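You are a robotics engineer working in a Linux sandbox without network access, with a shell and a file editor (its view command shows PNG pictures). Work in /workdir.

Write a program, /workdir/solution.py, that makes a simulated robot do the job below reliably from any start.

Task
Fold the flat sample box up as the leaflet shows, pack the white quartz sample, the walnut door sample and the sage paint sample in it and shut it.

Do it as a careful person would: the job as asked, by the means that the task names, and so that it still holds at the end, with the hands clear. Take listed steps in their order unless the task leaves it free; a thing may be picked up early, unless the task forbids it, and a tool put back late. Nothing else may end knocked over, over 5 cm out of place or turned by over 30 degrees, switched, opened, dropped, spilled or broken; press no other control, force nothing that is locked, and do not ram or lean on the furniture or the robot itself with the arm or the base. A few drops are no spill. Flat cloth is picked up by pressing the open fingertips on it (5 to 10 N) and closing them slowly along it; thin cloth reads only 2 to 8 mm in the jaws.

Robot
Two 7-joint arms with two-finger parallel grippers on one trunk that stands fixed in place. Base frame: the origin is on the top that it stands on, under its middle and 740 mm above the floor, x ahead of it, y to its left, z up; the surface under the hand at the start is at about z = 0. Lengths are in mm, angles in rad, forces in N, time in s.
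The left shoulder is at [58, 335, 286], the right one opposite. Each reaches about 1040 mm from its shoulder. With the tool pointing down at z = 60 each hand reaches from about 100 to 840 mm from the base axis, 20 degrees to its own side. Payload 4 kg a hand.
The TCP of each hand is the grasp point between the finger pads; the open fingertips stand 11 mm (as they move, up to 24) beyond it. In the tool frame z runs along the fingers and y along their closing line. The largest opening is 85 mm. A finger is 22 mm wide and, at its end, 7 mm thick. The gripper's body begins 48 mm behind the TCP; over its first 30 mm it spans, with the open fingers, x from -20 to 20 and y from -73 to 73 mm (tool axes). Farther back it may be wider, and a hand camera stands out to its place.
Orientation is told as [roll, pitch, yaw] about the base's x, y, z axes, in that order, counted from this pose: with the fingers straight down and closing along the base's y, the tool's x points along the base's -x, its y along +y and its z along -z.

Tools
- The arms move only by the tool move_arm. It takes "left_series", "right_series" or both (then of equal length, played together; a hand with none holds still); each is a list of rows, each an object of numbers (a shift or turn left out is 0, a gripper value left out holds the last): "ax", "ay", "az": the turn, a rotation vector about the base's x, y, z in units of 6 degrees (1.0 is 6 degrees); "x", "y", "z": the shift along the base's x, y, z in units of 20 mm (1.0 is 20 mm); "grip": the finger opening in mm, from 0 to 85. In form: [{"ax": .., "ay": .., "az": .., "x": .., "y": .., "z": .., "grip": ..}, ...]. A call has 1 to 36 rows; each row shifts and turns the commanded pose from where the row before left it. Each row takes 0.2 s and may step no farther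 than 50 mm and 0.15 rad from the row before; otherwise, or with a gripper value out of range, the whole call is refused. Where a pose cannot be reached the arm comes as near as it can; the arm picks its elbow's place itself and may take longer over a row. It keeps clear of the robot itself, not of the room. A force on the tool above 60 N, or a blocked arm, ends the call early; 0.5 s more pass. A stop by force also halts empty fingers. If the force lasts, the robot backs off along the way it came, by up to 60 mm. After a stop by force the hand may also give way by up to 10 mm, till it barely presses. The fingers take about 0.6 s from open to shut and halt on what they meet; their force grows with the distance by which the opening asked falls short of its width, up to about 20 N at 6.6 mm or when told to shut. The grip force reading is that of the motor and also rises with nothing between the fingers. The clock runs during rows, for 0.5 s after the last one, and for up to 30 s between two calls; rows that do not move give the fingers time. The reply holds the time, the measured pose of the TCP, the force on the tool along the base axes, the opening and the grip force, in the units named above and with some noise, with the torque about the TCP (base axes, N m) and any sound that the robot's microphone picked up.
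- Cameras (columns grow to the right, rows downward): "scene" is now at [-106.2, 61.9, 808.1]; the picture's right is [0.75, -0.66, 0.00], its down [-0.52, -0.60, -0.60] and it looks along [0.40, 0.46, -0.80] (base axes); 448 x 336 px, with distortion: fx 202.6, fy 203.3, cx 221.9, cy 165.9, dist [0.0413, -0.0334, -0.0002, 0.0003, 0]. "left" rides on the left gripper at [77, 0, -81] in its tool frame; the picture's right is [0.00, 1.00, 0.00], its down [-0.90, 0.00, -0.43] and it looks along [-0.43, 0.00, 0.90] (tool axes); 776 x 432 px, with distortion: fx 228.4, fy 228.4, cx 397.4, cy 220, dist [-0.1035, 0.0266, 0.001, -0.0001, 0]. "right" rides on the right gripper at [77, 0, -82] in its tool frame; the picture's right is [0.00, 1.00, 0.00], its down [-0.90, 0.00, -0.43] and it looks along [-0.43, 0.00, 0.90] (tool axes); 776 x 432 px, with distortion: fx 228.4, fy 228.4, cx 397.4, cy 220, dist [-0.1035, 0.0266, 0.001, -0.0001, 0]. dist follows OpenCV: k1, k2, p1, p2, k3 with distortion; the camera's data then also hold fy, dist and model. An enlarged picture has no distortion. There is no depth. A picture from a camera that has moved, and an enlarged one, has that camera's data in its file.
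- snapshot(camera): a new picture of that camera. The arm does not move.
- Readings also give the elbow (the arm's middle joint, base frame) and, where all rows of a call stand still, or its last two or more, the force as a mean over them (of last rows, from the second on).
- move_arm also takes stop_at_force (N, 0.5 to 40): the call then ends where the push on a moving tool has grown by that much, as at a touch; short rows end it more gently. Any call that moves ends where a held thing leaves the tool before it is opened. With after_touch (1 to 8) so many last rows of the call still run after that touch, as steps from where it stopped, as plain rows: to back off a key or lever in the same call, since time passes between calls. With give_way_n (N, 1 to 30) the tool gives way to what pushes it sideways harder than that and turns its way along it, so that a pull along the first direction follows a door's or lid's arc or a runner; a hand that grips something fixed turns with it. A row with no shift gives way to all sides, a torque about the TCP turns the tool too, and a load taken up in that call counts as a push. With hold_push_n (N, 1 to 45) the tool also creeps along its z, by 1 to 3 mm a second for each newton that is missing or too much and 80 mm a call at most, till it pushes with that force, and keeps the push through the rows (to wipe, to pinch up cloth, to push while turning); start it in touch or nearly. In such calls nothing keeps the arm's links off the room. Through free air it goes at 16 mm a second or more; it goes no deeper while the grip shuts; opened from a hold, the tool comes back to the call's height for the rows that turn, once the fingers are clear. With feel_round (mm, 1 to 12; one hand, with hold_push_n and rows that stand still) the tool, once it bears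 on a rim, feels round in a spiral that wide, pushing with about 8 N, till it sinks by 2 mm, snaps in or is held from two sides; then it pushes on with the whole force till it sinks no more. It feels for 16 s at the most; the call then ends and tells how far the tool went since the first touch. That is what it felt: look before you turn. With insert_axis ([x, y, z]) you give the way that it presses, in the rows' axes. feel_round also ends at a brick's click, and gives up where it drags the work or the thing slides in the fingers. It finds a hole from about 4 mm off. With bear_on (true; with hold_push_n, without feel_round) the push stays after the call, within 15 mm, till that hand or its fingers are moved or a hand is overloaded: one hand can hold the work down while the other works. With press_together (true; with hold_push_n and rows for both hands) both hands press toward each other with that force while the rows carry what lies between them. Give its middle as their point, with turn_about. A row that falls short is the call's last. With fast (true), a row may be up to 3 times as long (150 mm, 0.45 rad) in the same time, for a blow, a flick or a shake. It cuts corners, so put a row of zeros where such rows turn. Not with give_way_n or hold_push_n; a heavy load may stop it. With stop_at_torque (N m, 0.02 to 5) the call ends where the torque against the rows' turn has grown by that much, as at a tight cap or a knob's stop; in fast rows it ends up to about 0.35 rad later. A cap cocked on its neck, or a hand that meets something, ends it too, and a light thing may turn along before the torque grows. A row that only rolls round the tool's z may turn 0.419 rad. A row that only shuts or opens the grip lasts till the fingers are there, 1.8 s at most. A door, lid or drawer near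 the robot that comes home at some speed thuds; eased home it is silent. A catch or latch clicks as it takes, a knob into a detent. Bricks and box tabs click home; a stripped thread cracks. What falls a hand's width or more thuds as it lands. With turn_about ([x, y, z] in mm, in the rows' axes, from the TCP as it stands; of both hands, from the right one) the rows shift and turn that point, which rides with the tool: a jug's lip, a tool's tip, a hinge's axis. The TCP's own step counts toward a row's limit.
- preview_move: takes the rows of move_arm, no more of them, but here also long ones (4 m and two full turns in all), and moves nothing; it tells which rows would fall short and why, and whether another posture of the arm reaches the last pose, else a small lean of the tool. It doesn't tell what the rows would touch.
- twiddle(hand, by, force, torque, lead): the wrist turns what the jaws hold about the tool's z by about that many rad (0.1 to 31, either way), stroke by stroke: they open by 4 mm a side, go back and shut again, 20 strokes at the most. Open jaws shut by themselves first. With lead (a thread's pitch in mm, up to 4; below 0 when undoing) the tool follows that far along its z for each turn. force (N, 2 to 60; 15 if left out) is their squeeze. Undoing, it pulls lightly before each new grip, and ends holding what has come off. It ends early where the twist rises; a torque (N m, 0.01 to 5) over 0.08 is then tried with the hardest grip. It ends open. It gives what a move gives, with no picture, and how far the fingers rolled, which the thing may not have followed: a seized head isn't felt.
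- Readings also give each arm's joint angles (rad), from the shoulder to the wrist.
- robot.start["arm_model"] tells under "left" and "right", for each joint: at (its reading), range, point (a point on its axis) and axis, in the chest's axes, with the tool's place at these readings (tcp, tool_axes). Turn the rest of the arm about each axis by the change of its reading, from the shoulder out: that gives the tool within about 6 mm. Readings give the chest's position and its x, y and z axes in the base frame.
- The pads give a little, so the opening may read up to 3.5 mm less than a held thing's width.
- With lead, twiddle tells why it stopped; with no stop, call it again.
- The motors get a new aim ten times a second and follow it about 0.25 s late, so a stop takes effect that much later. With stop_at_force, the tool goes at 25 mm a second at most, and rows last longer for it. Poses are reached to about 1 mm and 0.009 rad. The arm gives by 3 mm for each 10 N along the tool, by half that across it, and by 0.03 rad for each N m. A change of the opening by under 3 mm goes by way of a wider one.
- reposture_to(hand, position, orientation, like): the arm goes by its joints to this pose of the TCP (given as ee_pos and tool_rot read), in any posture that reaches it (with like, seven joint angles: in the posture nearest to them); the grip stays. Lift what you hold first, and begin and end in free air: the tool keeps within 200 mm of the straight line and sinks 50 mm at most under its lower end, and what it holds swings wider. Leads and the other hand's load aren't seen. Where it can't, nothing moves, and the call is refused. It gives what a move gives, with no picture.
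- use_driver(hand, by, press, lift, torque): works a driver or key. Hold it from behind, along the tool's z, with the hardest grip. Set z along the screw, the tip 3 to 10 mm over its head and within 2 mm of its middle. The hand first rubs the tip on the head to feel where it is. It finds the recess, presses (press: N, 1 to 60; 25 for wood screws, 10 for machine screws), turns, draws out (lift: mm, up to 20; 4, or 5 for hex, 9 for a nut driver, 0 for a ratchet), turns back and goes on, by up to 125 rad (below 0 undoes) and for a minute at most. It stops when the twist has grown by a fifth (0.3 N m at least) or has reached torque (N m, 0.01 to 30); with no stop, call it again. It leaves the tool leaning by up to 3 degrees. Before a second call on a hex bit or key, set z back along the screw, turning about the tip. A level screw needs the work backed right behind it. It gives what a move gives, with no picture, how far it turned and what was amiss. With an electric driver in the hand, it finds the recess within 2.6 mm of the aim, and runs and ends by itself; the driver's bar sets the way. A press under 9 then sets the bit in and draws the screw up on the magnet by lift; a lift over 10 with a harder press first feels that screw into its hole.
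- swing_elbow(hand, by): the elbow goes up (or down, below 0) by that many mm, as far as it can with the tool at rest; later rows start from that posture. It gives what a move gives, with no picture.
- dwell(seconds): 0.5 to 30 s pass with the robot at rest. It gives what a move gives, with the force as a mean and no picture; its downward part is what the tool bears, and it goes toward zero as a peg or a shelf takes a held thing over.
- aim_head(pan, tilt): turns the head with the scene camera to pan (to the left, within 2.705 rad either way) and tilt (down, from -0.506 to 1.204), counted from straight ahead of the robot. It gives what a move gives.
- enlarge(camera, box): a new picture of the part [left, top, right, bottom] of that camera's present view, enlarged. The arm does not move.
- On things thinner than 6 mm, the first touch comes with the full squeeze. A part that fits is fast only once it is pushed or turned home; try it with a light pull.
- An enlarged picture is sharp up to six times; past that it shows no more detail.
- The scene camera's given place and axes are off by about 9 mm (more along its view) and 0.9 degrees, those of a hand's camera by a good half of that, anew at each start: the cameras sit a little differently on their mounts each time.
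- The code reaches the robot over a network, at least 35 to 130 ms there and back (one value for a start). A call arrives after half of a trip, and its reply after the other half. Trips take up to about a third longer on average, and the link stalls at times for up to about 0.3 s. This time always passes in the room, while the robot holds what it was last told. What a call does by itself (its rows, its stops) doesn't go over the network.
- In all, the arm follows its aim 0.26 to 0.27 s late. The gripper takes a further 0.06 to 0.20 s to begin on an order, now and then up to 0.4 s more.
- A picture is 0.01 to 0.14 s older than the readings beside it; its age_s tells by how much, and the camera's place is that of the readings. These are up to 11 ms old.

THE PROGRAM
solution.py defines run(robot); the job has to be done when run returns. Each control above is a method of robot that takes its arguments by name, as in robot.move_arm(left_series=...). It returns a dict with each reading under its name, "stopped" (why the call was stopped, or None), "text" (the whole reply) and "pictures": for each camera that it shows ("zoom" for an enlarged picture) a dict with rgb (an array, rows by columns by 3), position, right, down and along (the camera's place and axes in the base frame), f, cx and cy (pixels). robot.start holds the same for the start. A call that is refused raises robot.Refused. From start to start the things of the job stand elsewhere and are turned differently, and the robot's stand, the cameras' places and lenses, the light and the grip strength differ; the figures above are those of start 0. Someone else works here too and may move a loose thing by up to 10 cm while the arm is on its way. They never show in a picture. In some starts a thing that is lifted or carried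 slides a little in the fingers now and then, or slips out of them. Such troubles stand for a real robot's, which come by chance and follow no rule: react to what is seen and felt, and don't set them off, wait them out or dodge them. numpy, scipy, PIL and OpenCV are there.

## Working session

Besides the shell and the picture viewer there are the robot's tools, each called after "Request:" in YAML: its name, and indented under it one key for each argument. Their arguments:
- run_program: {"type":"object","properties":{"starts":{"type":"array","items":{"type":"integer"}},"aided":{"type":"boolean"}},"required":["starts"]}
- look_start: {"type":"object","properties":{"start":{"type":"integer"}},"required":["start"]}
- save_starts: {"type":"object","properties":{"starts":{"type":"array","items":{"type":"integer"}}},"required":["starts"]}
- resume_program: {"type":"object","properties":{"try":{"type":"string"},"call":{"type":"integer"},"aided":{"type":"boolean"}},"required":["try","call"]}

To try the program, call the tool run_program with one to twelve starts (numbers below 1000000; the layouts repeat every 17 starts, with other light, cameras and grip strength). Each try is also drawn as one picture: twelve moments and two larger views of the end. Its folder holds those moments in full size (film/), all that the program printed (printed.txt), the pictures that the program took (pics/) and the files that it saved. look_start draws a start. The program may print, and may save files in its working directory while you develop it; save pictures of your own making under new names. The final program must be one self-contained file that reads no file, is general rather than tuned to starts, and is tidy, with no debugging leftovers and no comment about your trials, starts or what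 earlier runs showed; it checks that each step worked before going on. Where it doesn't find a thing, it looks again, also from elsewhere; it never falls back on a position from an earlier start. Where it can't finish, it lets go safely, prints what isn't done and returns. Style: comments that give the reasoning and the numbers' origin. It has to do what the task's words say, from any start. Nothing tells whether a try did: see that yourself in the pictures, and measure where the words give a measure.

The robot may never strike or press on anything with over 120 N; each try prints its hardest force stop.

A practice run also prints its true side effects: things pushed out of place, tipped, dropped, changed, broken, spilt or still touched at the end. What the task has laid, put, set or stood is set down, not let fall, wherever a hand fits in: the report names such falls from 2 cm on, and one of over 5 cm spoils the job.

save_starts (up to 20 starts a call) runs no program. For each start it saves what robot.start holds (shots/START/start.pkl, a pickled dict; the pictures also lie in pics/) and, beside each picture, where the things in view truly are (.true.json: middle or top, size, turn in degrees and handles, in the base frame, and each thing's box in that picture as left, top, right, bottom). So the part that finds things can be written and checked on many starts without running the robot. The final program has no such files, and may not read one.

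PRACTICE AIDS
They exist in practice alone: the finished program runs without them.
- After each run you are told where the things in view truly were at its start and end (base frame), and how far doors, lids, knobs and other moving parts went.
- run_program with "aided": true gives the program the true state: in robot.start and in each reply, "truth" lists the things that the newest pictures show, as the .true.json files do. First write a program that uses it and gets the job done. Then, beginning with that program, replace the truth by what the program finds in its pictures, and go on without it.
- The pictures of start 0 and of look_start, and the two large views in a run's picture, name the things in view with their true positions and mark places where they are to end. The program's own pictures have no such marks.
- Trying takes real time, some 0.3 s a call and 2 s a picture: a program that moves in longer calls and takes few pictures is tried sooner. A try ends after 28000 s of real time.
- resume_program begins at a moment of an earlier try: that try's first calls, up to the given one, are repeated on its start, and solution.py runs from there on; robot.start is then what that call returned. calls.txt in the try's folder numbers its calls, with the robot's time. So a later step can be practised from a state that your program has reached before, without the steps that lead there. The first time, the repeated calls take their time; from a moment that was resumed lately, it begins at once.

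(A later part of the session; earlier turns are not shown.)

```bash
cd /workdir; cat dev/src/65_crew.py
```

```text
# --------------------------------------------------------------------------- the two hands at work

OVER_LEAFLET = 330.0  # a TCP this high clears the leaflet, whose top is at 265 mm


class Crew:
    """Brings the hands to their places at the box, and the box and the samples to theirs."""

    def __init__(self, robot):
        self.hands = Hands(robot)
        self.arms = self.hands.arms
        self.seen = Eyes(self.hands)
        self.rng = np.random.default_rng(0)
        self.holder = None  # the hand that holds the box
        self.packed = set()

    # ---- getting into place

    def box_solids(self):
        return raised_solids(self.seen.angles).moved(*placed(self.seen.place))

    def obstacles(self, but=None):
        return self.seen.room.solids + self.seen.sample_solids(but)

    def around(self, hand):
        """Everything that this arm has to pass, the other arm too."""
        other = OTHER[hand]
        return (self.obstacles() + self.box_solids()
                + arm_solids(self.arms[other], self.hands.joints(other), self.hands.grip[other]))

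    def in_room(self, poses):
        """Poses of the box's frame in the robot's."""
        turned, shift = placed(self.seen.place)
        return poses[0] @ turned.T + shift, turned @ poses[1], poses[2]

    def posture_for(self, hand, poses, swivel, around):
        """A posture from which the arm, left to itself, goes through the poses; and its spheres."""
        arm = self.arms[hand]
        starts = arm.postures(poses[0][0], poses[1][0], swivel)
        P, R, opening = densify(*poses, 20.0, 0.1)
        paths, kept = arm.follow(starts, P, R)
        room = posture_room(arm, paths, opening, around, working=True).min(1)
        spare = np.minimum(arm.joint_room(paths).min(1), arm.joint_room(starts))
        good = np.flatnonzero(kept.all(1) & (room > MARGIN / 2) & (spare > JOINT_MARGIN))
        if not len(good):
            return None
        best = min(good, key=lambda i: np.abs(starts[i] - self.hands.joints(hand)).max())
        return starts[best], arm.spheres(paths[best], opening)

    def let_go(self):
        """Takes the holding hand off the box."""
        if self.holder:
            hand, self.holder = self.holder, None
            self.hands.aim[hand] = self.hands.pose(hand)
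            # The arm's sideways strain is taken off first, or it would drag the box along.
            at = self.hands.aim[hand][0] + self.hands.give(hand) @ (self.hands.force(hand) * [1, 1, 0]) * [1, 1, 0]
            self.hands.must_move(hand, at + np.outer([6, 55], UP))
            self.note("let go", hand)
            self.hands.must_move(hand, at + HOVER * UP)

    def rest_postures(self, hand):
        """Postures with the elbow high and the hand hanging, turned to all sides."""
        signs, roll = self.arms[hand].signs, self.hands.joints(hand)[6]
        return np.array([np.r_[np.array([a, lift, 0, bend, 0, wrist]) * signs[:6], np.clip(roll, -2.6, 2.6)]
                         for a in np.radians(range(-165, 166, 15))
                         for lift, bend, wrist in ((0, 1.5, 1.4), (-0.35, 1.75, 1.5), (-0.2, 1.0, 1.85))])

    def make_way(self, hand, swept):
        """Moves an idle arm out of the spheres that the other one is going to sweep."""
        arm, now = self.arms[hand], self.hands.joints(hand)
        rests = np.vstack([now, self.rest_postures(hand)])
        swept = swept.reshape(1, -1, 3)
        gaps = gap_between(arm.spheres(rests, self.hands.grip[hand]), RADII, swept,
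                           np.tile(RADII, swept.shape[1] // len(RADII)))[:, 0]
        if gaps[0] > 2 * ARM_GAP:
            return
        room = posture_room(arm, rests, self.hands.grip[hand], self.around(hand))
        cost = np.abs(rests - now).max(1) - np.minimum(gaps, 200) / 200 - np.minimum(room, 60) / 60
        for i in np.argsort(cost):
            if i and gaps[i] > 3 * ARM_GAP and room[i] > 2 * MARGIN:
                if self.hands.travel(hand, rests[i], self.around(hand), self.rng):
                    return
        raise NoRoute(f"the {hand} arm finds no place to wait in")

    def keep_off(self, hand, points):
        """Moves an idle arm away if the box is going to pass through these points near it."""
        balls = self.arms[hand].spheres(self.hands.joints(hand), self.hands.grip[hand])
        points = points.reshape(1, -1, 3)
        if gap_between(balls[None], RADII, points, np.zeros(points.shape[1]))[0, 0] < 2 * MARGIN:
            self.make_way(hand, np.concatenate([balls[None]] * 2))

    def go_to(self, hand, posture, opening, load=0.0):
        """Travels there; if the other arm is idle and bars the way, it steps aside first."""
        other, arm = OTHER[hand], self.arms[hand]
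        for way in (posture, joint_line(self.hands.joints(hand), posture)):
            if self.holder != other:
                self.make_way(other, arm.spheres(way, opening or self.hands.grip[hand]))
            if self.hands.travel(hand, posture, self.around(hand), self.rng, opening, load):
                return
        raise NoRoute(f"the {hand} arm finds no route")

    def view_from_elsewhere(self, hand, points, earlier, distances=(300, 370, 440)):
        """Takes a hand to where its camera sees most of these points, and from another side than
        the earlier views did; gives its picture, or None."""
        lens, around = self.seen.lens(hand), self.around(hand)
        ways = sight_ways(lens, points.mean(0), distances)
        still = self.obstacles() + self.box_solids()
        numbers, swivels, scores, _ = ways.rate(self.arms[hand], np.zeros(3),
                                                around if self.holder else still, Solids(), 2.5 * MARGIN)
        R = ways.R[numbers, 0]
        lenses = ways.P[numbers, 0] + R @ lens
        rays = points - lenses[:, None]
        x, y, z = np.moveaxis(rays @ R, -1, 0)
        passed = lenses[:, None, None] + rays[:, :, None] * np.linspace(0.2, 0.85, 12)[:, None]
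        shown = ((np.abs(y) < 1.2 * z) & (x < 0.25 * z) & (x > -0.85 * z)
                 & (around.distance(passed).min(-1) > 0))
        worth = scores + 60 * shown.mean(1) - np.linalg.norm(lenses - self.hands.pose(hand)[0], axis=1) / 40
        for view in earlier:
            turned = 1 - R[:, :, 1] @ view.axes[:, 0]
            worth -= 25 * np.exp(-turned) + 25 * np.exp(-np.linalg.norm(lenses - view.origin, axis=1) / 120)
        for i in np.argsort(-worth)[:8]:
            found = self.posture_for(hand, ways.path(numbers[i], np.zeros(3)), swivels[i], still)
            if found:
                try:
                    self.go_to(hand, found[0], 85.0)
                    return self.seen.view(hand)
                except NoRoute:
                    continue
        return None

    def survey(self):
        """Finds the leaflet, the table, the blank and the samples, and the cameras' mounts.

        The head's pictures show things to some 20 mm, which is enough to move the hands about.
        """
        seen = self.seen
        far = [seen.view(camera, self.hands.robot.start) for camera in CAMERAS]
        far += seen.head_views((-0.9, 0.9, 0.0))
        seen.find_leaflet(far)
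        seen.find_blank(far)
        seen.find_room(far, 20.0)
        self.trace("first", seen.leaflet.place, seen.place, seen.room.edges[:, 2])
        for hand in HANDS:
            self.hands.shift(hand, max(OVER_LEAFLET - self.hands.pose(hand)[0][2], 0) * UP, step=25.0)
        taken, close = [], []
        for hand in HANDS * 8:
            view = self.view_from_elsewhere(hand, on_places(box_points({}, 120.0), seen.place),
                                            [v for v in taken if v.camera == hand])
            if view is None:
                continue
            taken.append(view)
            before = seen.place.copy()
            if not seen.follow_blank(view):
                self.trace("lost")
                seen.find_blank([view, *seen.head_views((-0.9, 0.9, 0.0))])
                continue
            self.trace("close", seen.place)
            close = close * bool(np.linalg.norm((seen.place - before) * [1, 1, 3]) < 30) + [view]
            if all(sum(v.camera == h for v in close) >= 3 for h in HANDS):
                if seen.calibrate(close, [v for v in far if v.camera == "scene"]):
                    break
                self.trace("disagree", [seen.box.borne_out([view]) for view in close])
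                close = close[2:]
        else:
            raise Trouble("the flat box is not to be found")
        self.trace("leaflet", seen.follow_leaflet(far + taken), seen.leaflet.place)
        seen.find_room(far + taken, 0.0)
        for name in BERTHS:
            self.find_sample(name, taken, far[-3:])
            self.trace(name, seen.samples[name], len(taken))

    def view_of(self, points, earlier, distances=(300, 370, 440)):
        """A new picture of these points, by whichever free hand can get one; or None."""
        for hand in sorted(HANDS, key=lambda h: np.linalg.norm(self.hands.pose(h)[0] - points.mean(0))):
            view = hand != self.holder and self.view_from_elsewhere(hand, points, earlier, distances)
            if view:
                return view
        return None

    def find_sample(self, name, near, far):
        """Looks for a sample, from ever new places, till a near picture shows it."""
        seen, tried = self.seen, []
        seen.samples.pop(name, None)
        for _ in range(10):
            spots = seen.likely_spots(name, near + far)
            if any(seen.confirm_sample(name, near, spot) for spot in spots):
                return
            for spot in [*spots, *seen.least_seen(near + far)]:
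                target = spot * [1, 1, 0] + 20 * UP
                if all(np.linalg.norm(target - other) > 90 for other in tried):
                    tried.append(target)
                    view = self.view_of(target + rectangle(50, 50), near[-1:], (260, 330, 400))
                    if view:
                        near.append(view)
                        break
        raise Trouble(f"the {name} is not to be found")

    def look_at_box(self, hand):
        """The last look before a hand goes down to the box."""
        before = self.seen.place.copy()
        self.seen.look(hand)
        if np.linalg.norm((self.seen.place - before) * [1, 1, 3]) > 22:
            raise Moved("the box has been moved")

    def join(self, ways, rated, least=-np.inf):
        """Brings the free hand to the start of one of its rated ways, while the holding hand
        stays where it is; tells which way, or None."""
        hand, place = OTHER[self.holder], self.seen.place
        holding = self.arms[self.holder].spheres(self.hands.joints(self.holder),
                                                 self.hands.grip[self.holder])[None]
        numbers, swivels, scores, balls = rated
        if not len(numbers):
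            return None
        gaps = gap_between(balls.reshape(len(balls), -1, 3), np.tile(RADII, balls.shape[1]),
                           holding, RADII)[:, 0]
        order = np.argsort(-scores - np.minimum(gaps, 40) / 2)
        for i in order[((gaps > ARM_GAP / 2) & (scores > least))[order]][:10]:
            found = self.posture_for(hand, ways.path(numbers[i], place), swivels[i], self.obstacles())
            if (found and gap_between(found[1], RADII, holding, RADII).min() > ARM_GAP / 2
                    and self.hands.travel(hand, found[0], self.around(hand), self.rng,
                                          ways.opening[numbers[i], 0])):
                return numbers[i]
        return None

    def hold_suits(self, step):
        """Whether the holding hand can stay where it is for this step."""
        if (not self.holder or step.hold is None or self.hands.force(self.holder)[2] < 18
                or step.shove is not None and np.linalg.norm(step.shove) > 10):
            return False
        R, t = placed(self.seen.place)
        P, rot = self.hands.pose(self.holder)
        spots = step.hold.tips[:, -1]
        balls = (self.arms[self.holder].spheres(self.hands.joints(self.holder), 0) - t) @ R
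        return (np.linalg.norm(spots - R.T @ (P + TIP * rot[:, 2] - t), axis=1).min() < 20
                and (step.hold.beside.distance(balls) - RADII)[FINGER_SPHERES:].min() > 6)

    def take_places(self, step):
        """Puts one hand on the box and the other at the start of its stroke; returns that hand
        and the choice of its way."""
        room, place = self.obstacles(), self.seen.place
        pairs = step.pairs(self.arms, place, room)
        if self.hold_suits(step) and pairs:
            hand = OTHER[self.holder]
            best = max(step.rate_work(self.arms, h, place, room, MARGIN)[2].max(initial=-1e3)
                       for h in HANDS)
            way = self.join(step.work, step.rate_work(self.arms, hand, place, room, MARGIN), best - 14)
            if way is not None:
                self.look_at_box(hand)
                return hand, step.work.choices[way]
        self.let_go()
        postures = {}

        def posture(hand, ways, way, swivel):
            key = hand, id(ways), way, swivel
            if key not in postures and len(postures) < 40:
                postures[key] = self.posture_for(hand, ways.path(way, place), swivel, room)
            return postures.get(key)

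        for _, hand, way, swivel, hold, hold_swivel in pairs:
            work = posture(hand, step.work, way, swivel)
            if not work:
                continue
            if hold is None:
                self.make_way(OTHER[hand], work[1])
                self.keep_off(OTHER[hand], on_places(step.points, place))
                break
            press = posture(OTHER[hand], step.hold, hold, hold_swivel)
            if press and gap_between(work[1], RADII, press[1], RADII).min() > ARM_GAP / 2:
                self.go_to(OTHER[hand], press[0], 0)
                self.look_at_box(OTHER[hand])
                self.press(OTHER[hand], step.hold, hold)
                break
        else:
            raise OutOfReach("the arms cannot get at it")
        self.go_to(hand, work[0], step.work.opening[way, 0])
        self.look_at_box(hand)
        return hand, step.work.choices[way]

    def press(self, hand, ways, way):
        P, R, _ = ways.path(way, self.seen.place)
        self.hands.must_move(hand, [P[0], P[1] + 10 * UP], R[0], step=30.0)
        self.hands.must_move(hand, P[1] + UP, step=5.0)
        self.holder = hand
        self.hold_down()

    def hold_down(self, sideways=np.zeros(3)):
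        force = self.hands.bear_down(self.holder, HOLD_FORCE, 8, sideways, bear_on=True)
        self.note("bear", self.holder)
        if force < 14:
            raise Trouble("the holding hand does not bear on the box")

    # ---- sliding the box

    def shift_box(self, steps, shunned):
        """Slides the box to where the first of these steps, and more if possible, can be done."""
        self.let_go()
        seen = self.seen
        loose = Solids(sample_solid(seen.samples[name]) for name in BERTHS if name not in self.packed)
        slides = Slides(seen.room, self.arms, seen.angles, seen.place, loose)
        for index in itertools.islice(slides.best_for(steps, shunned, self.rng), 12):
            path = rest = slides.path(index)
            for _ in range(4):
                grip = len(rest) > 1 and self.plan_grip(rest)
                rest = rest[len(grip[-1]) - 4:] if grip else rest
            self.trace("slide", path[0], path[-1], len(path), len(rest))
            if len(rest) == 1:
                break
        else:
            raise Trouble("there is no place on the table where the arms can get at it")
        self.clear(on_places(slides.points, path), path[-1])
        while len(path) > 1:
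            path = path[self.slide(path, slides.points):]

    def plan_grip(self, path):
        """The grip on a standing wall that takes the box farthest along the path, or None."""
        angles, room = self.seen.angles, self.seen.room.solids
        turned, shift = placed(path)
        raised = raised_solids(angles).moved(turned[0], shift[0])
        found = []
        for wall, hand in itertools.product(standing_walls(angles), HANDS):
            ways = jaw_ways(wall, grip_lines(wall, angles), (0, -45, 45),
                            raised_solids(angles, without=ROLL if wall in ROLL else [wall]))
            arm = self.arms[hand]
            rated = ways.rate(arm, path[0], room, raised, MARGIN)
            numbers, swivels, scores, _ = (a[spread(len(a), 24)] for a in rated)
            if not len(numbers):
                continue
            starts = np.vstack([arm.postures(*(a[0] for a in ways.path(n, path[0])[:2]), swivel)
                                for n, swivel in zip(numbers, swivels)])
            numbers, scores = np.repeat(numbers, 2), np.repeat(scores, 2)
            P = np.einsum("kij,nj->nki", turned, ways.P[numbers, -1]) + shift
            R = turned @ ways.R[numbers, -1][:, None]
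            down = P[:, :1] + np.array([54.0, 36.0, 18.0])[:, None] * UP
            q, kept = arm.follow(starts, np.concatenate([down, P], 1),
                                 np.concatenate([R[:, :1]] * 3 + [R], 1))
            free = (posture_room(arm, q, 48.0, room, working=True) > MARGIN) & kept
            passed = np.cumprod(free & (arm.joint_room(q) > JOINT_MARGIN), 1).sum(1) - 4
            for i in np.flatnonzero((passed > 0) & (arm.joint_room(starts) > JOINT_MARGIN)):
                worth = (6 * passed[i] + 40 * (passed[i] == len(path) - 1) + scores[i] / 2
                         - 4 * np.abs(starts[i] - self.hands.joints(hand)).max())
                found.append((worth, hand, ways, numbers[i], starts[i], q[i, :passed[i] + 4]))
        return max(found, key=lambda grip: grip[0])[1:] if found else None

    def slide(self, path, points):
        """Takes the box along as much of the path as one grip allows; tells how many places."""
        grip = self.plan_grip(path)
        if not grip:
            raise Trouble("no hand can take the box by a wall")
        hand, ways, way, posture, q = grip
        path = path[:len(q) - 3]
        self.make_way(OTHER[hand], self.arms[hand].spheres(q[::2], 48.0))
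        self.keep_off(OTHER[hand], on_places(points, path[::3]))
        self.go_to(hand, posture, ways.opening[way, 0])
        self.look_at_box(hand)
        P, R, opening = ways.path(way, self.seen.place)
        self.hands.must_move(hand, P[:2], R[:2], opening[:2], step=20.0)
        self.hands.must_move(hand, P[2], R[2], 0)
        self.hands.wait(hand, 3)
        self.note("gripped", hand)
        if self.hands.width(hand) < 0.8:
            raise Trouble("the jaws missed the wall")
        turned, shift = placed(path)
        P, R = turned @ ways.P[way, -1] + shift, turned @ ways.R[way, -1]
        self.hands.must_move(hand, P, R, 0)
        self.note("slid", hand)
        self.seen.box.place = path[-1]
        self.hands.set_grip(hand, 40)
        self.hands.must_move(hand, P[-1] + (HOVER - 20) * UP, step=25.0)
        self.seen.look(hand)
        return len(path) - 1

    # ---- carrying samples

    def clear(self, points, place):
        """Carries aside the samples that lie near these points, which the box is going to pass."""
        points = points.reshape(-1, 3)
        for name in BERTHS:
            body = Solids([sample_solid(self.seen.samples[name])])
            if name not in self.packed and body.distance(points * [1, 1, 0]).min() < 22:
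                self.put_aside(name, points, place)

    def put_aside(self, name, points, place):
        """Puts a sample down on a free spot, well away from the box's coming place."""
        room, here = self.seen.room, self.seen.samples[name]
        spots = np.stack(np.meshgrid(*[np.arange(-900.0, 901, 25)] * 2, [0.0]), -1).reshape(-1, 3)
        spots = spots[(room.on_table(spots) > 70) & (room.solids.distance(spots + 10 * UP) > 90)
                      & (self.seen.sample_solids(name).distance(spots) > 85)]
        points = np.vstack([points, on_places(box_points(self.seen.angles), self.seen.place)])
        apart = spatial.cKDTree(points[:, :2]).query(spots[:, :2])[0]
        worth = (np.minimum(apart, 160) - np.linalg.norm(spots[:, :2] - here[:2], axis=1) / 8
                 + np.minimum(np.linalg.norm(spots[:, :2] - place[:2], axis=1), 520) / 2)
        goals = []
        for hand in self.takers(name):
            span = np.linalg.norm((spots - self.arms[hand].shoulder)[:, :2], axis=1)
            left = np.flatnonzero((apart > 80) & (span > 290) & (span < 680))
            while len(left):
                best = left[np.argmax(worth[left])]
                goals.append((worth[best], hand, spots[best, :2]))
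                left = left[np.linalg.norm(spots[left] - spots[best], axis=1) > 70]
        goals = sorted(goals, key=lambda goal: -goal[0])[:14]
        for low, (_, hand, spot), turned in itertools.product((True, False), goals, (0, 90)):
            if self.carry(name, hand, np.array([*spot, here[2] + turned]), 0.0, 70.0, low):
                return
        raise Trouble(f"there is no place to put the {name} aside")

    def grasps(self, name, hand, spot, floor, opening):
        """The ways for a hand to hold a sample on this spot: {(lean, flip): (score, swivel)}."""
        box = self.box_solids()
        ways = grasp_ways(spot, floor, opening, self.seen.sample_solids(name) + box)
        numbers, swivels, scores, _ = ways.rate(self.arms[hand], np.zeros(3), self.seen.room.solids,
                                                box, MARGIN)
        return {ways.choices[n]: (score, swivel)
                for n, swivel, score in reversed(list(zip(numbers, swivels, scores)))}

    def takers(self, name):
        """The hands that can take a sample up, the better one first."""
        found = {hand: self.grasps(name, hand, self.seen.samples[name], 0.0, 72.0) for hand in HANDS}
        return sorted((hand for hand in HANDS if found[hand]),
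                      key=lambda hand: max(found[hand].values()), reverse=True)

    def carry_line(self, name, goal, floor, via):
        """Places and heights of a sample on its way: low, but over whatever lies between."""
        start = self.seen.samples[name]
        corners = np.array([start[:2], via, goal[:2]])
        gone = np.r_[0, np.cumsum(np.linalg.norm(np.diff(corners, axis=0), axis=1) + 1)]
        t = np.linspace(0, 1, int(np.hypot(gone[-1], 2 * (goal - start)[2]) / 15) + 3)
        line = np.column_stack([*(np.interp(t, gone / gone[-1], c) for c in corners.T),
                                start[2] + t * (goal - start)[2]])
        body = on_places(np.array(list(itertools.product((-52, -26, 0, 26, 52), (-36, 0, 36), [0]))), line)
        around = self.obstacles(name) + self.box_solids()
        levels = np.array([16.0, 34.0, 67.0])
        free = np.array([np.minimum(around.distance(body + z * UP),
                                    around.distance(body + (z + 25) * UP)).min(1) > 11 for z in levels])
        if not free[-1].all() or self.seen.room.on_table(line).min() < 30:
            return None
        heights = ndimage.maximum_filter1d(levels[free.argmax(0)], 5, mode="nearest")
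        return np.vstack([line[0], line, line[-1]]), np.r_[0, heights, floor]

    def plan_carry(self, name, hand, goal, floor, release, low):
        """A grasp that suits both ends, the goal's turn for it, the postures and the way between.

        A low way goes through one point on the table. Else the arm travels, as it does empty.
        """
        arm, room, box = self.arms[hand], self.seen.room.solids, self.box_solids()
        start = self.seen.samples[name]
        least = start[2] + wrap(goal[2] - start[2], 180)
        takes, options = self.grasps(name, hand, start, 0.0, 72.0), []
        for yaw in (least, least - 180 * np.sign(least - start[2] + 1e-6)):
            end = np.array([*goal[:2], yaw])
            puts = self.grasps(name, hand, end, floor, release)
            options += [(takes[grasp][0] + puts[grasp][0] - abs(yaw - start[2]) / 20, grasp, end,
                         takes[grasp][1], puts[grasp][1]) for grasp in takes if grasp in puts]
        options = sorted(options, key=lambda option: -option[0])[:8]
        if not low:
            for _, grasp, end, *swivels in options:
                found = [self.posture_for(hand, (*grasp_poses([spot] * 2, [HIGH, z], *grasp), [56.0] * 2),
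                                          swivel, room)
                         for spot, z, swivel in zip((start, end), (0, floor), swivels)]
                if all(found):
                    return grasp, end, found[0][0], np.vstack([f[1] for f in found]), found[1][0]
            return None
        ring = np.vstack([(turn(UP, np.arange(0, 360, 30.0)) @ EX)[:, :2] * r for r in (170, 260)])
        vias = np.vstack([(start + goal)[:2] / 2, goal[:2] + ring, start[:2] + ring])
        vias = vias[np.argsort(np.linalg.norm(vias - start[:2], axis=1)
                               + np.linalg.norm(vias - goal[:2], axis=1))]
        routes, tries = {}, 0
        for i, (_, grasp, end, swivel, _) in itertools.product(range(len(vias)), options):
            if (i, end[2]) not in routes:
                routes[i, end[2]] = self.carry_line(name, end, floor, vias[i])
            if routes[i, end[2]] and tries < 12:
                line, heights = routes[i, end[2]]
                P, R = grasp_poses([start, *line, end], [HOVER, *heights, HOVER], *grasp)
                balls = hand_spheres(P, R, 56.0)
                if (arm.elbow(P, R, swivel)[2].min() > MARGIN
                        and (box.distance(balls) - HAND_RADII)[:, FINGER_SPHERES:].min() > -3
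                        and (room.distance(balls) - HAND_RADII).min() > MARGIN):
                    found, tries = self.posture_for(hand, (P, R, 56.0), swivel, room), tries + 1
                    if found:
                        return grasp, end, *found, vias[i]
        return None

    def carry(self, name, hand, goal, floor, release, low):
        """Takes a sample to `goal` on a floor of that height; False if this hand cannot."""
        plan = self.plan_carry(name, hand, goal, floor, release, low)
        if not plan:
            return False
        grasp, end, posture, swept, between = plan
        hands, start = self.hands, self.seen.samples[name].copy()
        self.let_go()
        self.make_way(OTHER[hand], swept[::2])
        self.go_to(hand, posture, 72.0)
        self.seen.look(hand)
        spot = self.seen.samples[name]
        spot[2] = start[2] + wrap(spot[2] - start[2], 180)
        route = low and self.carry_line(name, end, floor, between)
        if np.linalg.norm(spot - start) > 25 or low and not route:
            raise Moved(f"the {name} has been moved")
        hands.must_move(hand, *grasp_poses([spot] * 2, [45, 0], *grasp), 72, step=18.0)
        hands.set_grip(hand, 0)
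        self.note("grasped", hand)
        if abs(hands.width(hand) - 2 * SAMPLE_HALF[1] + 1.5) > 4:
            raise Trouble(f"the jaws did not shut on the {name}")
        if low:
            hands.must_move(hand, *grasp_poses(route[0][1:-1], route[1][1:-1], *grasp), step=18.0)
        else:
            hands.must_move(hand, *grasp_poses([spot], [HIGH], *grasp), step=25.0)
            self.seen.samples[name] = end
            try:
                self.go_to(hand, between, None, load=60.0)
            except NoRoute:
                end, floor = spot, 0.0
        P, R = grasp_poses([end] * 3, [floor + 12, floor - 4, floor + HOVER], *grasp)
        hands.must_move(hand, P[0], R[0], step=18.0)
        hands.move(hand, P[1], step=4.0, stop_at_force=4.0)
        self.note("down", hand)
        hands.set_grip(hand, release)
        self.seen.samples[name] = end
        hands.must_move(hand, P[2], step=25.0)
        self.seen.look(hand)
        return end is not spot
```

```bash
cd /workdir; cat dev/src/70_job.py; cat dev/aided.py dev/run1.py dev/truthroom.py dev/build.sh
```

```text
# --------------------------------------------------------------------------- the job

CREASE_FORCE = 25.0
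SEAT_FORCE = 30.0
LIFT_ANGLE = 50.0  # lifted this far, a panel stays up by 20 degrees


class Job(Crew):
    def stroke(self, hand, poses, **options):
        """Moves through poses given in the box's frame."""
        self.hands.must_move(hand, *self.in_room(poses), **options)

    # ---- folding

    def lift_edge(self, name, hand, choice):
        """Gets a panel that lies flat off the table, by friction on its edge; tells how far it rose.

        The fingertips find the table and then the edge, press toward the crease and rise. The
        arm bends by a centimetre under that push, so each move is set by the force that it feels.
        """
        hands, edge = self.hands, lifting_stroke(name, *choice)
        length, force, turned = panel_length(name), edge_force(name), placed(self.seen.place)[0]
        out = turned @ edge.out
        self.stroke(hand, edge.poses([(length + 18, HOVER), (length + 18, 12)]), step=30.0)
        if not hands.shift(hand, -18 * UP, step=3.0, stop_at_force=3.0):
            raise Trouble("the fingertips did not find the table")
        hands.shift(hand, -7 * out, step=9.0)
        if not hands.shift(hand, -30 * out, step=3.0, stop_at_force=min(6.0, 0.7 * force)):
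            return 0.0
        self.note("edge", hand)
        start = to = hands.pose(hand)[0]
        stride, wanted, risen, second = max(9.0, length / 11), -force * out + UP, 0.0, edge.opening
        for _ in range(16):
            aim = hands.aim[hand][0]
            by = to - hands.pose(hand)[0] + hands.give(hand) @ (wanted + hands.force(hand))
            hands.must_move(hand, [aim + by / 2] + [aim + by] * 3)
            self.note("lift", hand)
            if second and (hands.pose(hand)[0] - start)[2] > 12:
                start, second = start + self.change_fingers(hand, edge, choice[1]), False
                force *= 0.7
                self.note("changed", hand)
            at, felt = hands.pose(hand)[0], hands.force(hand)
            height, inward = (at - start)[2], (start - at) @ out
            if height < 4 and inward > 12 or hands.force(self.holder)[2] < 10:
                raise Trouble("the box slides away under the holding hand")
            angle = np.arcsin(np.clip(height / length, 0, 0.9))
            radial = np.cos(angle) * out + np.sin(angle) * UP
            push = felt @ radial
            if height > 4 and (push < min(2, force / 4) or inward > 0.5 * length):
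                break
            risen = np.degrees(angle)
            if risen > LIFT_ANGLE:
                break
            ahead = angle + (stride if height > 4 else 4 if push > 0.75 * force else 0) / length
            to = at + length * (np.cos(ahead) * out + np.sin(ahead) * UP - radial)
            wanted = -force * radial + (push * radial - felt if height > 4 else 2 * UP)
        hands.must_move(hand, [at + 3 * radial, start + 16 * out + (height + 4) * UP], step=12.0)
        self.note("released", hand)
        return risen

    def change_fingers(self, hand, edge, lean):
        """Passes a lifted edge from the finger in front to the other; tells how the TCP shifted.

        The first finger has only its corner on the edge, which slips off as the long flap bows.
        The second is put a centimetre lower before it comes forward, so its side takes the edge.
        """
        turned, sign = placed(self.seen.place)[0], int(np.sign(lean))
        P, R = [self.hands.aim[hand][0]], [self.hands.aim[hand][1]]
        first, second = edge.corners[::sign] @ edge.R
        for corner, swing in ((first, turn(turned @ turn(UP, STRIDE_YAW * sign) @ edge.out, lean)),
                              (first, turn(UP, -STRIDE_YAW * sign)), (second, turn(UP, -3 * sign))):
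            P.append(P[-1] + (np.eye(3) - swing) @ R[-1] @ corner)
            R.append(swing @ R[-1])
        self.hands.must_move(hand, P[1:] + P[-1:] * 2, np.array(R[1:] + R[-1:] * 2), angle=0.05)
        return P[-1] - P[0]

    def fold_flat_panel(self, name, hand, choice):
        edge = EdgeStroke(name, *choice)
        length = panel_length(name)
        points = push_points(length, DEEPEST[kind_of(name)])
        # Leaning against the push to come, the holding hand adds its friction to the table's.
        self.hold_down(0.22 * self.hands.force(self.holder)[2] * placed(self.seen.place)[0] @ edge.out)
        # From 35 degrees a panel springs back to 14, and from there on it can be pushed up.
        if (self.seen.angles.get(name, 0) < 14
                and not any(self.lift_edge(name, hand, choice) > 35 + 9 * (name in ROLL) for _ in range(2))):
            raise Trouble("its edge slips off the fingertips")
        self.stroke(hand, edge.poses([(points[0][0], 12), points[0]]), step=15.0)
        self.stroke(hand, edge.poses(points), step=7.0)
        self.note("deepest", hand)
        if name == "lid flap":
            self.hands.wait(hand, 24)
            self.note("creased", hand)
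        elif name not in ROLL:
            self.hands.bear_down(hand, CREASE_FORCE, 24)
            self.note("creased", hand)
        x, z = points[-1]
        self.stroke(hand, edge.poses([(x + 12, z + 30), (x + 30, HOVER + 30)] if x < 0 else
                                     [(length, z - 15), (length + 10, HOVER + 10)]), step=20.0)

    def fold_ear(self, name, hand, choice):
        angles = self.seen.angles
        sweep = np.linspace(angles.get(name, 0) - 22, DEEPEST["ear"], 14)
        P, R, opening = ear_path(name, angles, sweep, *choice)
        self.stroke(hand, (P[:2], R[:2], opening[:2]), step=20.0)
        self.stroke(hand, (P[2:-1], R[2:-1], opening[2:-1]), step=12.0, stop_at_force=14.0)
        self.hands.wait(hand, 24)
        self.note("deepest", hand)
        P, R, opening = ear_path(name, angles, [120, 90], *choice)
        self.stroke(hand, (P[1:], R[1:], opening[1:]), step=20.0)

    def stand_side(self, name, hand, choice):
        P, R, opening = self.in_room(stand_path(name, *choice))
        self.hands.must_move(hand, P[:2], R[:2], 0, step=25.0)
        self.hands.must_move(hand, P[2], step=8.0)
        self.note("pushed", hand)
        self.hands.must_move(hand, P[3:], step=20.0)

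    def pinch_and_lift(self, hand, poses, back):
        """The jaws come down, shut, lift, wait for the crease to set, and leave by the last poses."""
        hands = self.hands
        P, R, opening = self.in_room(poses)
        hands.work(hand, P[:2], R[:2], opening[:2], step=20.0)
        hands.work(hand, P[2:3], R[2:3], opening[2:3])
        hands.wait(hand, 2)
        self.note("pinched", hand)
        hands.work(hand, P[3:-back], R[3:-back], opening[3:-back], step=10.0)
        hands.wait(hand, 20)
        self.note("raised", hand)
        hands.work(hand, P[-back:], R[-back:], opening[-back:], step=14.0)

    def lift_lid(self, name, hand, choice):
        self.pinch_and_lift(hand, lift_path(*choice), 2)

    def roll_front(self, name, hand, choice):
        hands = self.hands
        P, R, opening = self.in_room(jaw_poses(name, roll_lines(self.seen.angles), *choice))
        hands.work(hand, P[:2], R[:2], opening[:2], step=20.0)
        hands.work(hand, P[2:-3], R[2:-3], opening[2:-3], step=8.0, angle=0.07)
        self.note("rolled", hand)
        for _ in range(3):
            hands.work(hand, P[-3:-2], R[-3:-2], opening[-3:-2], step=8.0, angle=0.07)
            hands.settle(hand, P[-3])
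            self.note("settled", hand)
            hands.work(hand, P[-2:-1] + (hands.aim[hand][0] - P[-3]) * UP, R[-2:-1], opening[-2:-1], step=4.0)
            hands.set_grip(hand, 0)
            hands.wait(hand, 12)
            self.note("squeezed", hand)
            shut = hands.width(hand) < 13
            hands.set_grip(hand, 26)
            if shut:
                break
        hands.work(hand, P[-1:], R[-1:], opening[-1:], step=20.0)

    def seat_tabs(self, name, hand, choice):
        hands = self.hands
        P, R, _ = self.in_room(seat_path(*choice))
        hands.must_move(hand, [P[0], P[1] + 8 * UP], R[0], 0, step=20.0)
        hands.move(hand, P[1] - 3 * UP, step=3.0, stop_at_force=4.0)
        hands.bear_down(hand, SEAT_FORCE, 15)
        self.note("seated", hand)
        hands.must_move(hand, P[0], step=15.0)

    def stand_lid(self, name, hand, choice):
        edge = EdgeStroke(name, *choice)
        rise, back = upright_points(self.seen.angles.get("back wall", 0) + self.seen.angles.get("lid", 0))
        self.stroke(hand, edge.poses(rise[:2]), step=25.0)
        self.stroke(hand, edge.poses(rise[2:]), step=14.0)
        self.hands.wait(hand, 25)
        self.note("held", hand)
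        self.stroke(hand, edge.poses(back), step=25.0)

    def shut_lid(self, name, hand, choice):
        hands = self.hands

        def poses(lines):
            return self.in_room(jaw_poses("back wall", lines, *choice))

        lines = shut_lines(self.seen.angles.get("back wall", 0) + self.seen.angles.get("lid", 0))
        hands.work(hand, *poses(lines[:2]), step=25.0)
        for k in range(2, len(lines), 3):
            hands.work(hand, *poses(lines[k:k + 3]), step=14.0)
            self.note(f"lid {k}", hand)
            if np.linalg.norm(hands.force(hand)) > 8:
                raise Trouble("the lid is stuck")
        for slope, opening in ((TUCK_SLOPE, 65), (164, 59)):
            hands.work(hand, *poses([shut_line(slope, opening)] * 4))
            self.note(f"squeezed {opening}", hand)
            if not hands.glide(hand, *poses([shut_line(TUCKED_SLOPE, opening)]), step=2.5,
                               stop_at_force=5.0):
                break
        else:
            raise Trouble("its flap does not go in")
        self.note("lowered", hand)
        hands.glide(hand, *poses([shut_line(a, opening) for a in (175, SHUT_SLOPE)]), step=2.5,
                    stop_at_force=10.0)
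        hands.wait(hand, 28)
        self.note("pressed", hand)
        hands.move(hand, hands.aim[hand][0] + np.outer([10, 90], UP), step=20.0)

    def pack(self, name):
        R, t = placed(self.seen.place)
        x, y, yaw = BERTHS[name]
        goal = np.array([*(R @ [x, y, 0] + t)[:2], yaw + self.seen.place[2]])
        if not any(self.carry(name, hand, goal, CARD, 57.0, low)
                   for low in (True, False) for hand in self.takers(name)):
            raise OutOfReach("no hand can take it to the box")
        self.packed.add(name)

    def steps_from(self, index):
        """The steps from this one on, each with the box as the one before leaves it."""
        angles, steps = self.seen.angles, []
        for kind, name in STEPS[index:index + 9]:
            steps.append(pack_step(name, angles, self.takers(name) or HANDS) if kind == "pack"
                         else make_step(kind, name, angles))
            angles = after(kind, name, angles)
        return steps

    def do(self, index, shunned):
        kind, name = STEPS[index]
        angles = self.seen.angles
        step = (pack_step(name, angles, self.takers(name) or HANDS) if kind == "pack"
                else make_step(kind, name, angles))
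        score = step.score(self.arms, self.seen.place, self.seen.room, MARGIN)
        self.trace("score", score)
        stuck = any(np.linalg.norm(self.seen.place - place) < 25 for place in shunned)
        if standing_walls(angles) and (stuck or score is None or score < FAIR_SCORE - 8):
            self.shift_box(self.steps_from(index), shunned)
        if kind == "pack":
            return self.pack(name)
        pairs = step.pairs(self.arms, self.seen.place, self.seen.room.solids)
        if pairs:
            _, _, way, *_ = pairs[0]
            low = step.work.balls[way].reshape(-1, 3)
            self.clear(on_places(np.vstack([low[low[:, 2] < 45], step.points]), self.seen.place), self.seen.place)
        hand, choice = self.take_places(step)
        self.trace("way", hand, choice)
        {"crease": self.fold_flat_panel, "ear": self.fold_ear, "stand": self.stand_side,
         "roll": self.roll_front, "seat": self.seat_tabs, "lift": self.lift_lid,
         "upright": self.stand_lid, "shut": self.shut_lid}[kind](name, hand, choice)
        self.seen.look(hand)
        self.note("done", hand)

    def back_off(self):
        """After a failed step: the hands open a little and rise clear of the box."""
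        hands = self.hands
        for hand in sorted(HANDS, key=lambda h: h == self.holder):
            P, R = hands.aim[hand] = hands.pose(hand)
            if 1 < hands.width(hand) < 60:
                hands.set_grip(hand, hands.width(hand) + 16)
            rise = HOVER - (P + TIP * R[:, 2])[2]
            if rise > 5:
                hands.move(hand, P + rise * UP, step=15.0)
        self.holder = None

# ---- dev only
import time
np.set_printoptions(suppress=True, precision=1, linewidth=200)
LOG = open('log.txt', 'w')
def log(*a):
    print(*a, file=LOG); LOG.flush()
I = lambda v: ','.join(f'{int(round(x))}' for x in v)
SHORT = lambda n: ''.join(w[0] for w in n.replace('lid flap','f l a p').split()) if ' ' in n else n
TRUTH = {}
def take_truth(r):
    for t in r.get('truth') or []: TRUTH[t['name'].replace('flat sample box ', '')] = t
def true_place():
    b = TRUTH['flat sample box']; return np.array([*b['centre'][:2], b['yaw']-90.])
def true_angles():
    return {n: t['now'] for n, t in TRUTH.items() if 'now' in t}
QUIET = set(); LAST = {}
def changed():
    now = {SHORT(n) if n != 'lid' else n: f'{a:.0f}' for n, a in sorted(true_angles().items())}
    now['box'] = f"{true_place()}t{TRUTH['flat sample box']['tilt']}"
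    out = ' '.join(f'{n}={a}' for n, a in now.items() if LAST.get(n, '0') != a and (a != '-0' or n in LAST and LAST[n] not in ('0', '-0'))); LAST.update(now); return out
def note(self, tag, hand, picture=False):
    if tag in QUIET: return
    h = self.hands
    if picture and PICS: take_truth(h.robot.snapshot(camera=OTHER[hand]))
    take_truth(h.reply); R, t = placed(self.seen.place); P, rot = h.pose(hand)
    extra = [l[:110] for l in h.reply['text'].split('\n') if 'allow a turn' not in l and not any(l.startswith(k) for k in ('time_s','left_','right_','chest','head','hardest','stops')) and 'as much as was asked' not in l]
    b = TRUTH.get('flat sample box')
    log(f"{h.reply['time_s']:5.0f} {tag} {hand[0]} tip={I(R.T@(P+tip_reach(h.width(hand))*rot[:,2]-t))} e={I(R.T@(P-h.aim[hand][0]))} F={I(R.T@h.force(hand))} w={h.width(hand):.0f} oF={I(R.T@h.force(OTHER[hand]))} {extra or ''}",
        changed())
Job.note = note
Job.trace = lambda self, *a: log('  ', *[np.round(x) if isinstance(x,(float,np.ndarray)) else x for x in a])
PICS = True
class TrueEyes:
    def __init__(s, hands):
        s.hands = hands
        if START is not None: take_truth({'truth': KNOWN[START % 17]})
        take_truth(hands.robot.start)
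        if 'sample box leaflet' not in TRUTH: take_truth(hands.robot.snapshot(camera='scene'))
        s.room, s.wall_n, s.wall_d = truth_room(TRUTH); s.box = s; s.update()
    def update(s):
        take_truth(s.hands.reply); s.place = true_place(); s.angles = true_angles()
        s.samples = {n: np.array([*t['centre'][:2], t['yaw']]) for n, t in TRUTH.items() if n.endswith(' sample')}
    def look(s, hand):
        r = s.hands.robot.snapshot(camera=hand); take_truth(r); s.hands.reply = r if hand+'_ee_pos' in r else s.hands.reply; s.update()
    def sample_solids(s, but=None):
        return Solids(sample_solid(v) for n, v in s.samples.items() if n != but)
RealEyes = Eyes; Eyes = TrueEyes
ROUTINE = ('time_s','left_','right_','chest','head pan','hardest','stops')
def listen(robot):
    inner = robot.move_arm
    def move_arm(**k):
        r = inner(**k)
        for l in r['text'].split('\n'):
            if l.strip() and not l.startswith(ROUTINE) and not any(w in l for w in ('allow a turn', 'as much as was asked', 'stopped in row')):
                log('      HEARD', f"{r['time_s']:.0f}", l[:160])
        return r
    robot.move_arm = move_arm

QUIET = {"let go", "released"}; PICS = False
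FIRST = 0; LAST_STEP = 99
def run(robot):
    listen(robot); job = Job(robot)
    setup(job)
    for index in range(FIRST, min(len(STEPS), LAST_STEP + 1)):
        shunned = []
        for attempt in range(3):
            log('==', index, *STEPS[index])
            try:
                job.do(index, shunned); break
            except Trouble as t:
                log('TROUBLE', t); job.note('trouble', 'left'); job.note('trouble', 'right')
                shunned += [job.seen.place.copy()] * isinstance(t, OutOfReach)
                if STEPS[index][0] == 'shut': break
                job.back_off(); job.seen.look('left'); job.seen.look('right')
        else:
            break
        if STEPS[index][0] == 'roll' and job.seen.angles['front wall'] < 80: break
    robot.dwell(seconds=5); take_truth(robot.snapshot(camera='right')); take_truth(robot.snapshot(camera='left')); log(changed())
def setup(job): pass
def resumed(job, **defaults):
    for h in HANDS:
        if job.hands.force(h)[2] > 8: job.holder = h; job.let_go()
    job.seen.look('left'); job.seen.look('right')
    for n, a in defaults.items(): TRUTH.setdefault(n.replace('_', ' '), {'now': a})
    job.seen.update(); log({SHORT(k): round(v) for k, v in job.seen.angles.items()})
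def steps(job, indices):
    for index in indices:
        log('==', index, *STEPS[index])
        try:
            job.do(index, [])
        except Trouble as t:
            log('TROUBLE', t); job.note('trouble', 'left'); job.note('trouble', 'right')
            return False
    return True
def finish(robot):
    robot.dwell(seconds=5); take_truth(robot.snapshot(camera='right')); take_truth(robot.snapshot(camera='left')); log('END', changed())
def truth_room(T):
    lf = T['sample box leaflet']; yaw = lf['yaw']
    # table yaw: 45 or 0
    A = abs(wrap(yaw-45,180)) < 22
    n = np.array([.7071,-.7071,0]) if A else EX
    c = np.array([*lf['centre'][:2],0.]); Ry = turn(UP,yaw)
    if Ry[:,1]@n < 0: Ry = turn(UP,yaw+180)
    d = 395 if A else 575
    ax = np.column_stack([n,np.cross(UP,n),UP])
    items=[solid(n*(d+500),(500,3000,3000),ax)]
    items += LEAFLET_SOLIDS.moved(*placed([*c[:2], yaw])).items
    return Room(Solids(items), [(-.7071,.7071,285),(.7071,.7071,940),(-.7071,-.7071,250)] if A else [(-1,0,105),(0,1,425),(0,-1,760)]), n, d
KNOWN = {3: [{'name': 'white quartz sample', 'centre': [264.0, 208.0, 10.0], 'yaw': -141.0}, {'name': 'walnut door sample', 'centre': [393.0, -60.0, 10.0], 'yaw': 54.0}, {'name': 'sage paint sample', 'centre': [452.0, 88.0, 10.0], 'yaw': -3.0}, {'name': 'sample box leaflet', 'centre': [462.0, -364.0, 133.0], 'yaw': -105.0}], 8: [{'name': 'white quartz sample', 'centre': [505.0, 603.0, 10.0], 'yaw': 46.0}, {'name': 'walnut door sample', 'centre': [703.0, 453.0, 10.0], 'yaw': 128.0}, {'name': 'sage paint sample', 'centre': [547.0, 380.0, 10.0], 'yaw': 72.0}, {'name': 'sample box leaflet', 'centre': [408.0, 44.0, 133.0], 'yaw': -141.0}], 5: [{'name': 'white quartz sample', 'centre': [369.0, 646.0, 10.0], 'yaw': -139.0}, {'name': 'walnut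 door sample', 'centre': [577.0, 280.0, 10.0], 'yaw': -64.0}, {'name': 'sage paint sample', 'centre': [720.0, 407.0, 10.0], 'yaw': -128.0}, {'name': 'sample box leaflet', 'centre': [399.0, 44.0, 133.0], 'yaw': -131.0}], 9: [{'name': 'white quartz sample', 'centre': [632.0, 616.0, 10.0], 'yaw': -45.0}, {'name': 'walnut door sample', 'centre': [423.0, 663.0, 10.0], 'yaw': 16.0}, {'name': 'sage paint sample', 'centre': [600.0, 354.0, 10.0], 'yaw': -135.0}, {'name': 'sample box leaflet', 'centre': [364.0, 30.0, 133.0], 'yaw': -142.0}], 2: [{'name': 'white quartz sample', 'centre': [613.0, 469.0, 10.0], 'yaw': 138.0}, {'name': 'walnut door sample', 'centre': [466.0, 532.0, 10.0], 'yaw': -146.0}, {'name': 'sage paint sample', 'centre': [548.0, 257.0, 10.0], 'yaw': 127.0}, {'name': 'sample box leaflet', 'centre': [348.0, -45.0, 133.0], 'yaw': -130.0}], 11: [{'name': 'white quartz sample', 'centre': [338.0, 626.0, 10.0], 'yaw': 53.0}, {'name': 'walnut door sample', 'centre': [481.0, 609.0, 10.0], 'yaw': 148.0}, {'name': 'sage paint sample', 'centre': [537.0, 470.0, 10.0], 'yaw': 136.0}, {'name': 'sample box leaflet', 'centre': [423.0, 71.0, 133.0], 'yaw': -131.0}], 6: [{'name': 'white quartz sample', 'centre': [433.0, 568.0, 10.0], 'yaw': -107.0}, {'name': 'walnut door sample', 'centre': [545.0, 510.0, 10.0], 'yaw': -173.0}, {'name': 'sage paint sample', 'centre': [477.0, 319.0, 10.0], 'yaw': 21.0}, {'name': 'sample box leaflet', 'centre': [344.0, -49.0, 133.0], 'yaw': -137.0}], 14: [{'name': 'white quartz sample', 'centre': [511.0, 350.0, 10.0], 'yaw': -107.0}, {'name': 'walnut door sample', 'centre': [489.0, 573.0, 10.0], 'yaw': -133.0}, {'name': 'sage paint sample', 'centre': [655.0, 475.0, 10.0], 'yaw': 46.0}, {'name': 'sample box leaflet', 'centre': [518.0, 77.0, 133.0], 'yaw':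 -133.0}], 7: [{'name': 'white quartz sample', 'centre': [459.0, 538.0, 10.0], 'yaw': 54.0}, {'name': 'walnut door sample', 'centre': [350.0, 639.0, 10.0], 'yaw': -130.0}, {'name': 'sage paint sample', 'centre': [638.0, 297.0, 10.0], 'yaw': -149.0}, {'name': 'sample box leaflet', 'centre': [358.0, -58.0, 133.0], 'yaw': -142.0}], 0: [{'name': 'white quartz sample', 'centre': [404.0, 691.0, 10.0], 'yaw': 27.0}, {'name': 'walnut door sample', 'centre': [567.0, 629.0, 10.0], 'yaw': -105.0}, {'name': 'sage paint sample', 'centre': [572.0, 338.0, 10.0], 'yaw': -166.0}, {'name': 'sample box leaflet', 'centre': [433.0, 34.0, 133.0], 'yaw': -127.0}], 10: [{'name': 'white quartz sample', 'centre': [526.0, 492.0, 10.0], 'yaw': -91.0}, {'name': 'walnut door sample', 'centre': [542.0, 698.0, 10.0], 'yaw': 23.0}, {'name': 'sage paint sample', 'centre': [618.0, 324.0, 10.0], 'yaw': 104.0}, {'name': 'sample box leaflet', 'centre': [449.0, 86.0, 133.0], 'yaw': -138.0}], 15: [{'name': 'white quartz sample', 'centre': [412.0, 641.0, 10.0], 'yaw': 42.0}, {'name': 'walnut door sample', 'centre': [487.0, 490.0, 10.0], 'yaw': -120.0}, {'name': 'sage paint sample', 'centre': [741.0, 433.0, 10.0], 'yaw': -112.0}, {'name': 'sample box leaflet', 'centre': [502.0, 163.0, 133.0], 'yaw': -131.0}], 12: [{'name': 'white quartz sample', 'centre': [450.0, 698.0, 10.0], 'yaw': 123.0}, {'name': 'walnut door sample', 'centre': [601.0, 343.0, 10.0], 'yaw': 78.0}, {'name': 'sage paint sample', 'centre': [590.0, 537.0, 10.0], 'yaw': -76.0}, {'name': 'sample box leaflet', 'centre': [374.0, -11.0, 133.0], 'yaw': -136.0}], 16: [{'name': 'white quartz sample', 'centre': [517.0, 691.0, 10.0], 'yaw': 177.0}, {'name': 'walnut door sample', 'centre': [585.0, 461.0, 10.0], 'yaw': -92.0}, {'name': 'sage paint sample', 'centre':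 [583.0, 306.0, 10.0], 'yaw': -66.0}, {'name': 'sample box leaflet', 'centre': [331.0, 9.0, 133.0], 'yaw': -131.0}], 4: [{'name': 'white quartz sample', 'centre': [366.0, 665.0, 10.0], 'yaw': 52.0}, {'name': 'walnut door sample', 'centre': [523.0, 580.0, 10.0], 'yaw': 104.0}, {'name': 'sage paint sample', 'centre': [668.0, 421.0, 10.0], 'yaw': 148.0}, {'name': 'sample box leaflet', 'centre': [493.0, 70.0, 133.0], 'yaw': -131.0}], 1: [{'name': 'white quartz sample', 'centre': [94.0, 168.0, 10.0], 'yaw': -63.0}, {'name': 'walnut door sample', 'centre': [3.0, 200.0, 10.0], 'yaw': 96.0}, {'name': 'sage paint sample', 'centre': [273.0, 34.0, 10.0], 'yaw': 117.0}, {'name': 'sample box leaflet', 'centre': [359.0, -283.0, 133.0], 'yaw': -92.0}]}
START = None
#!/bin/bash
# usage: build.sh [extra dev files...]
cd /workdir; cat dev/src/*.py "$@" > solution.py; python3 -m py_compile solution.py
```

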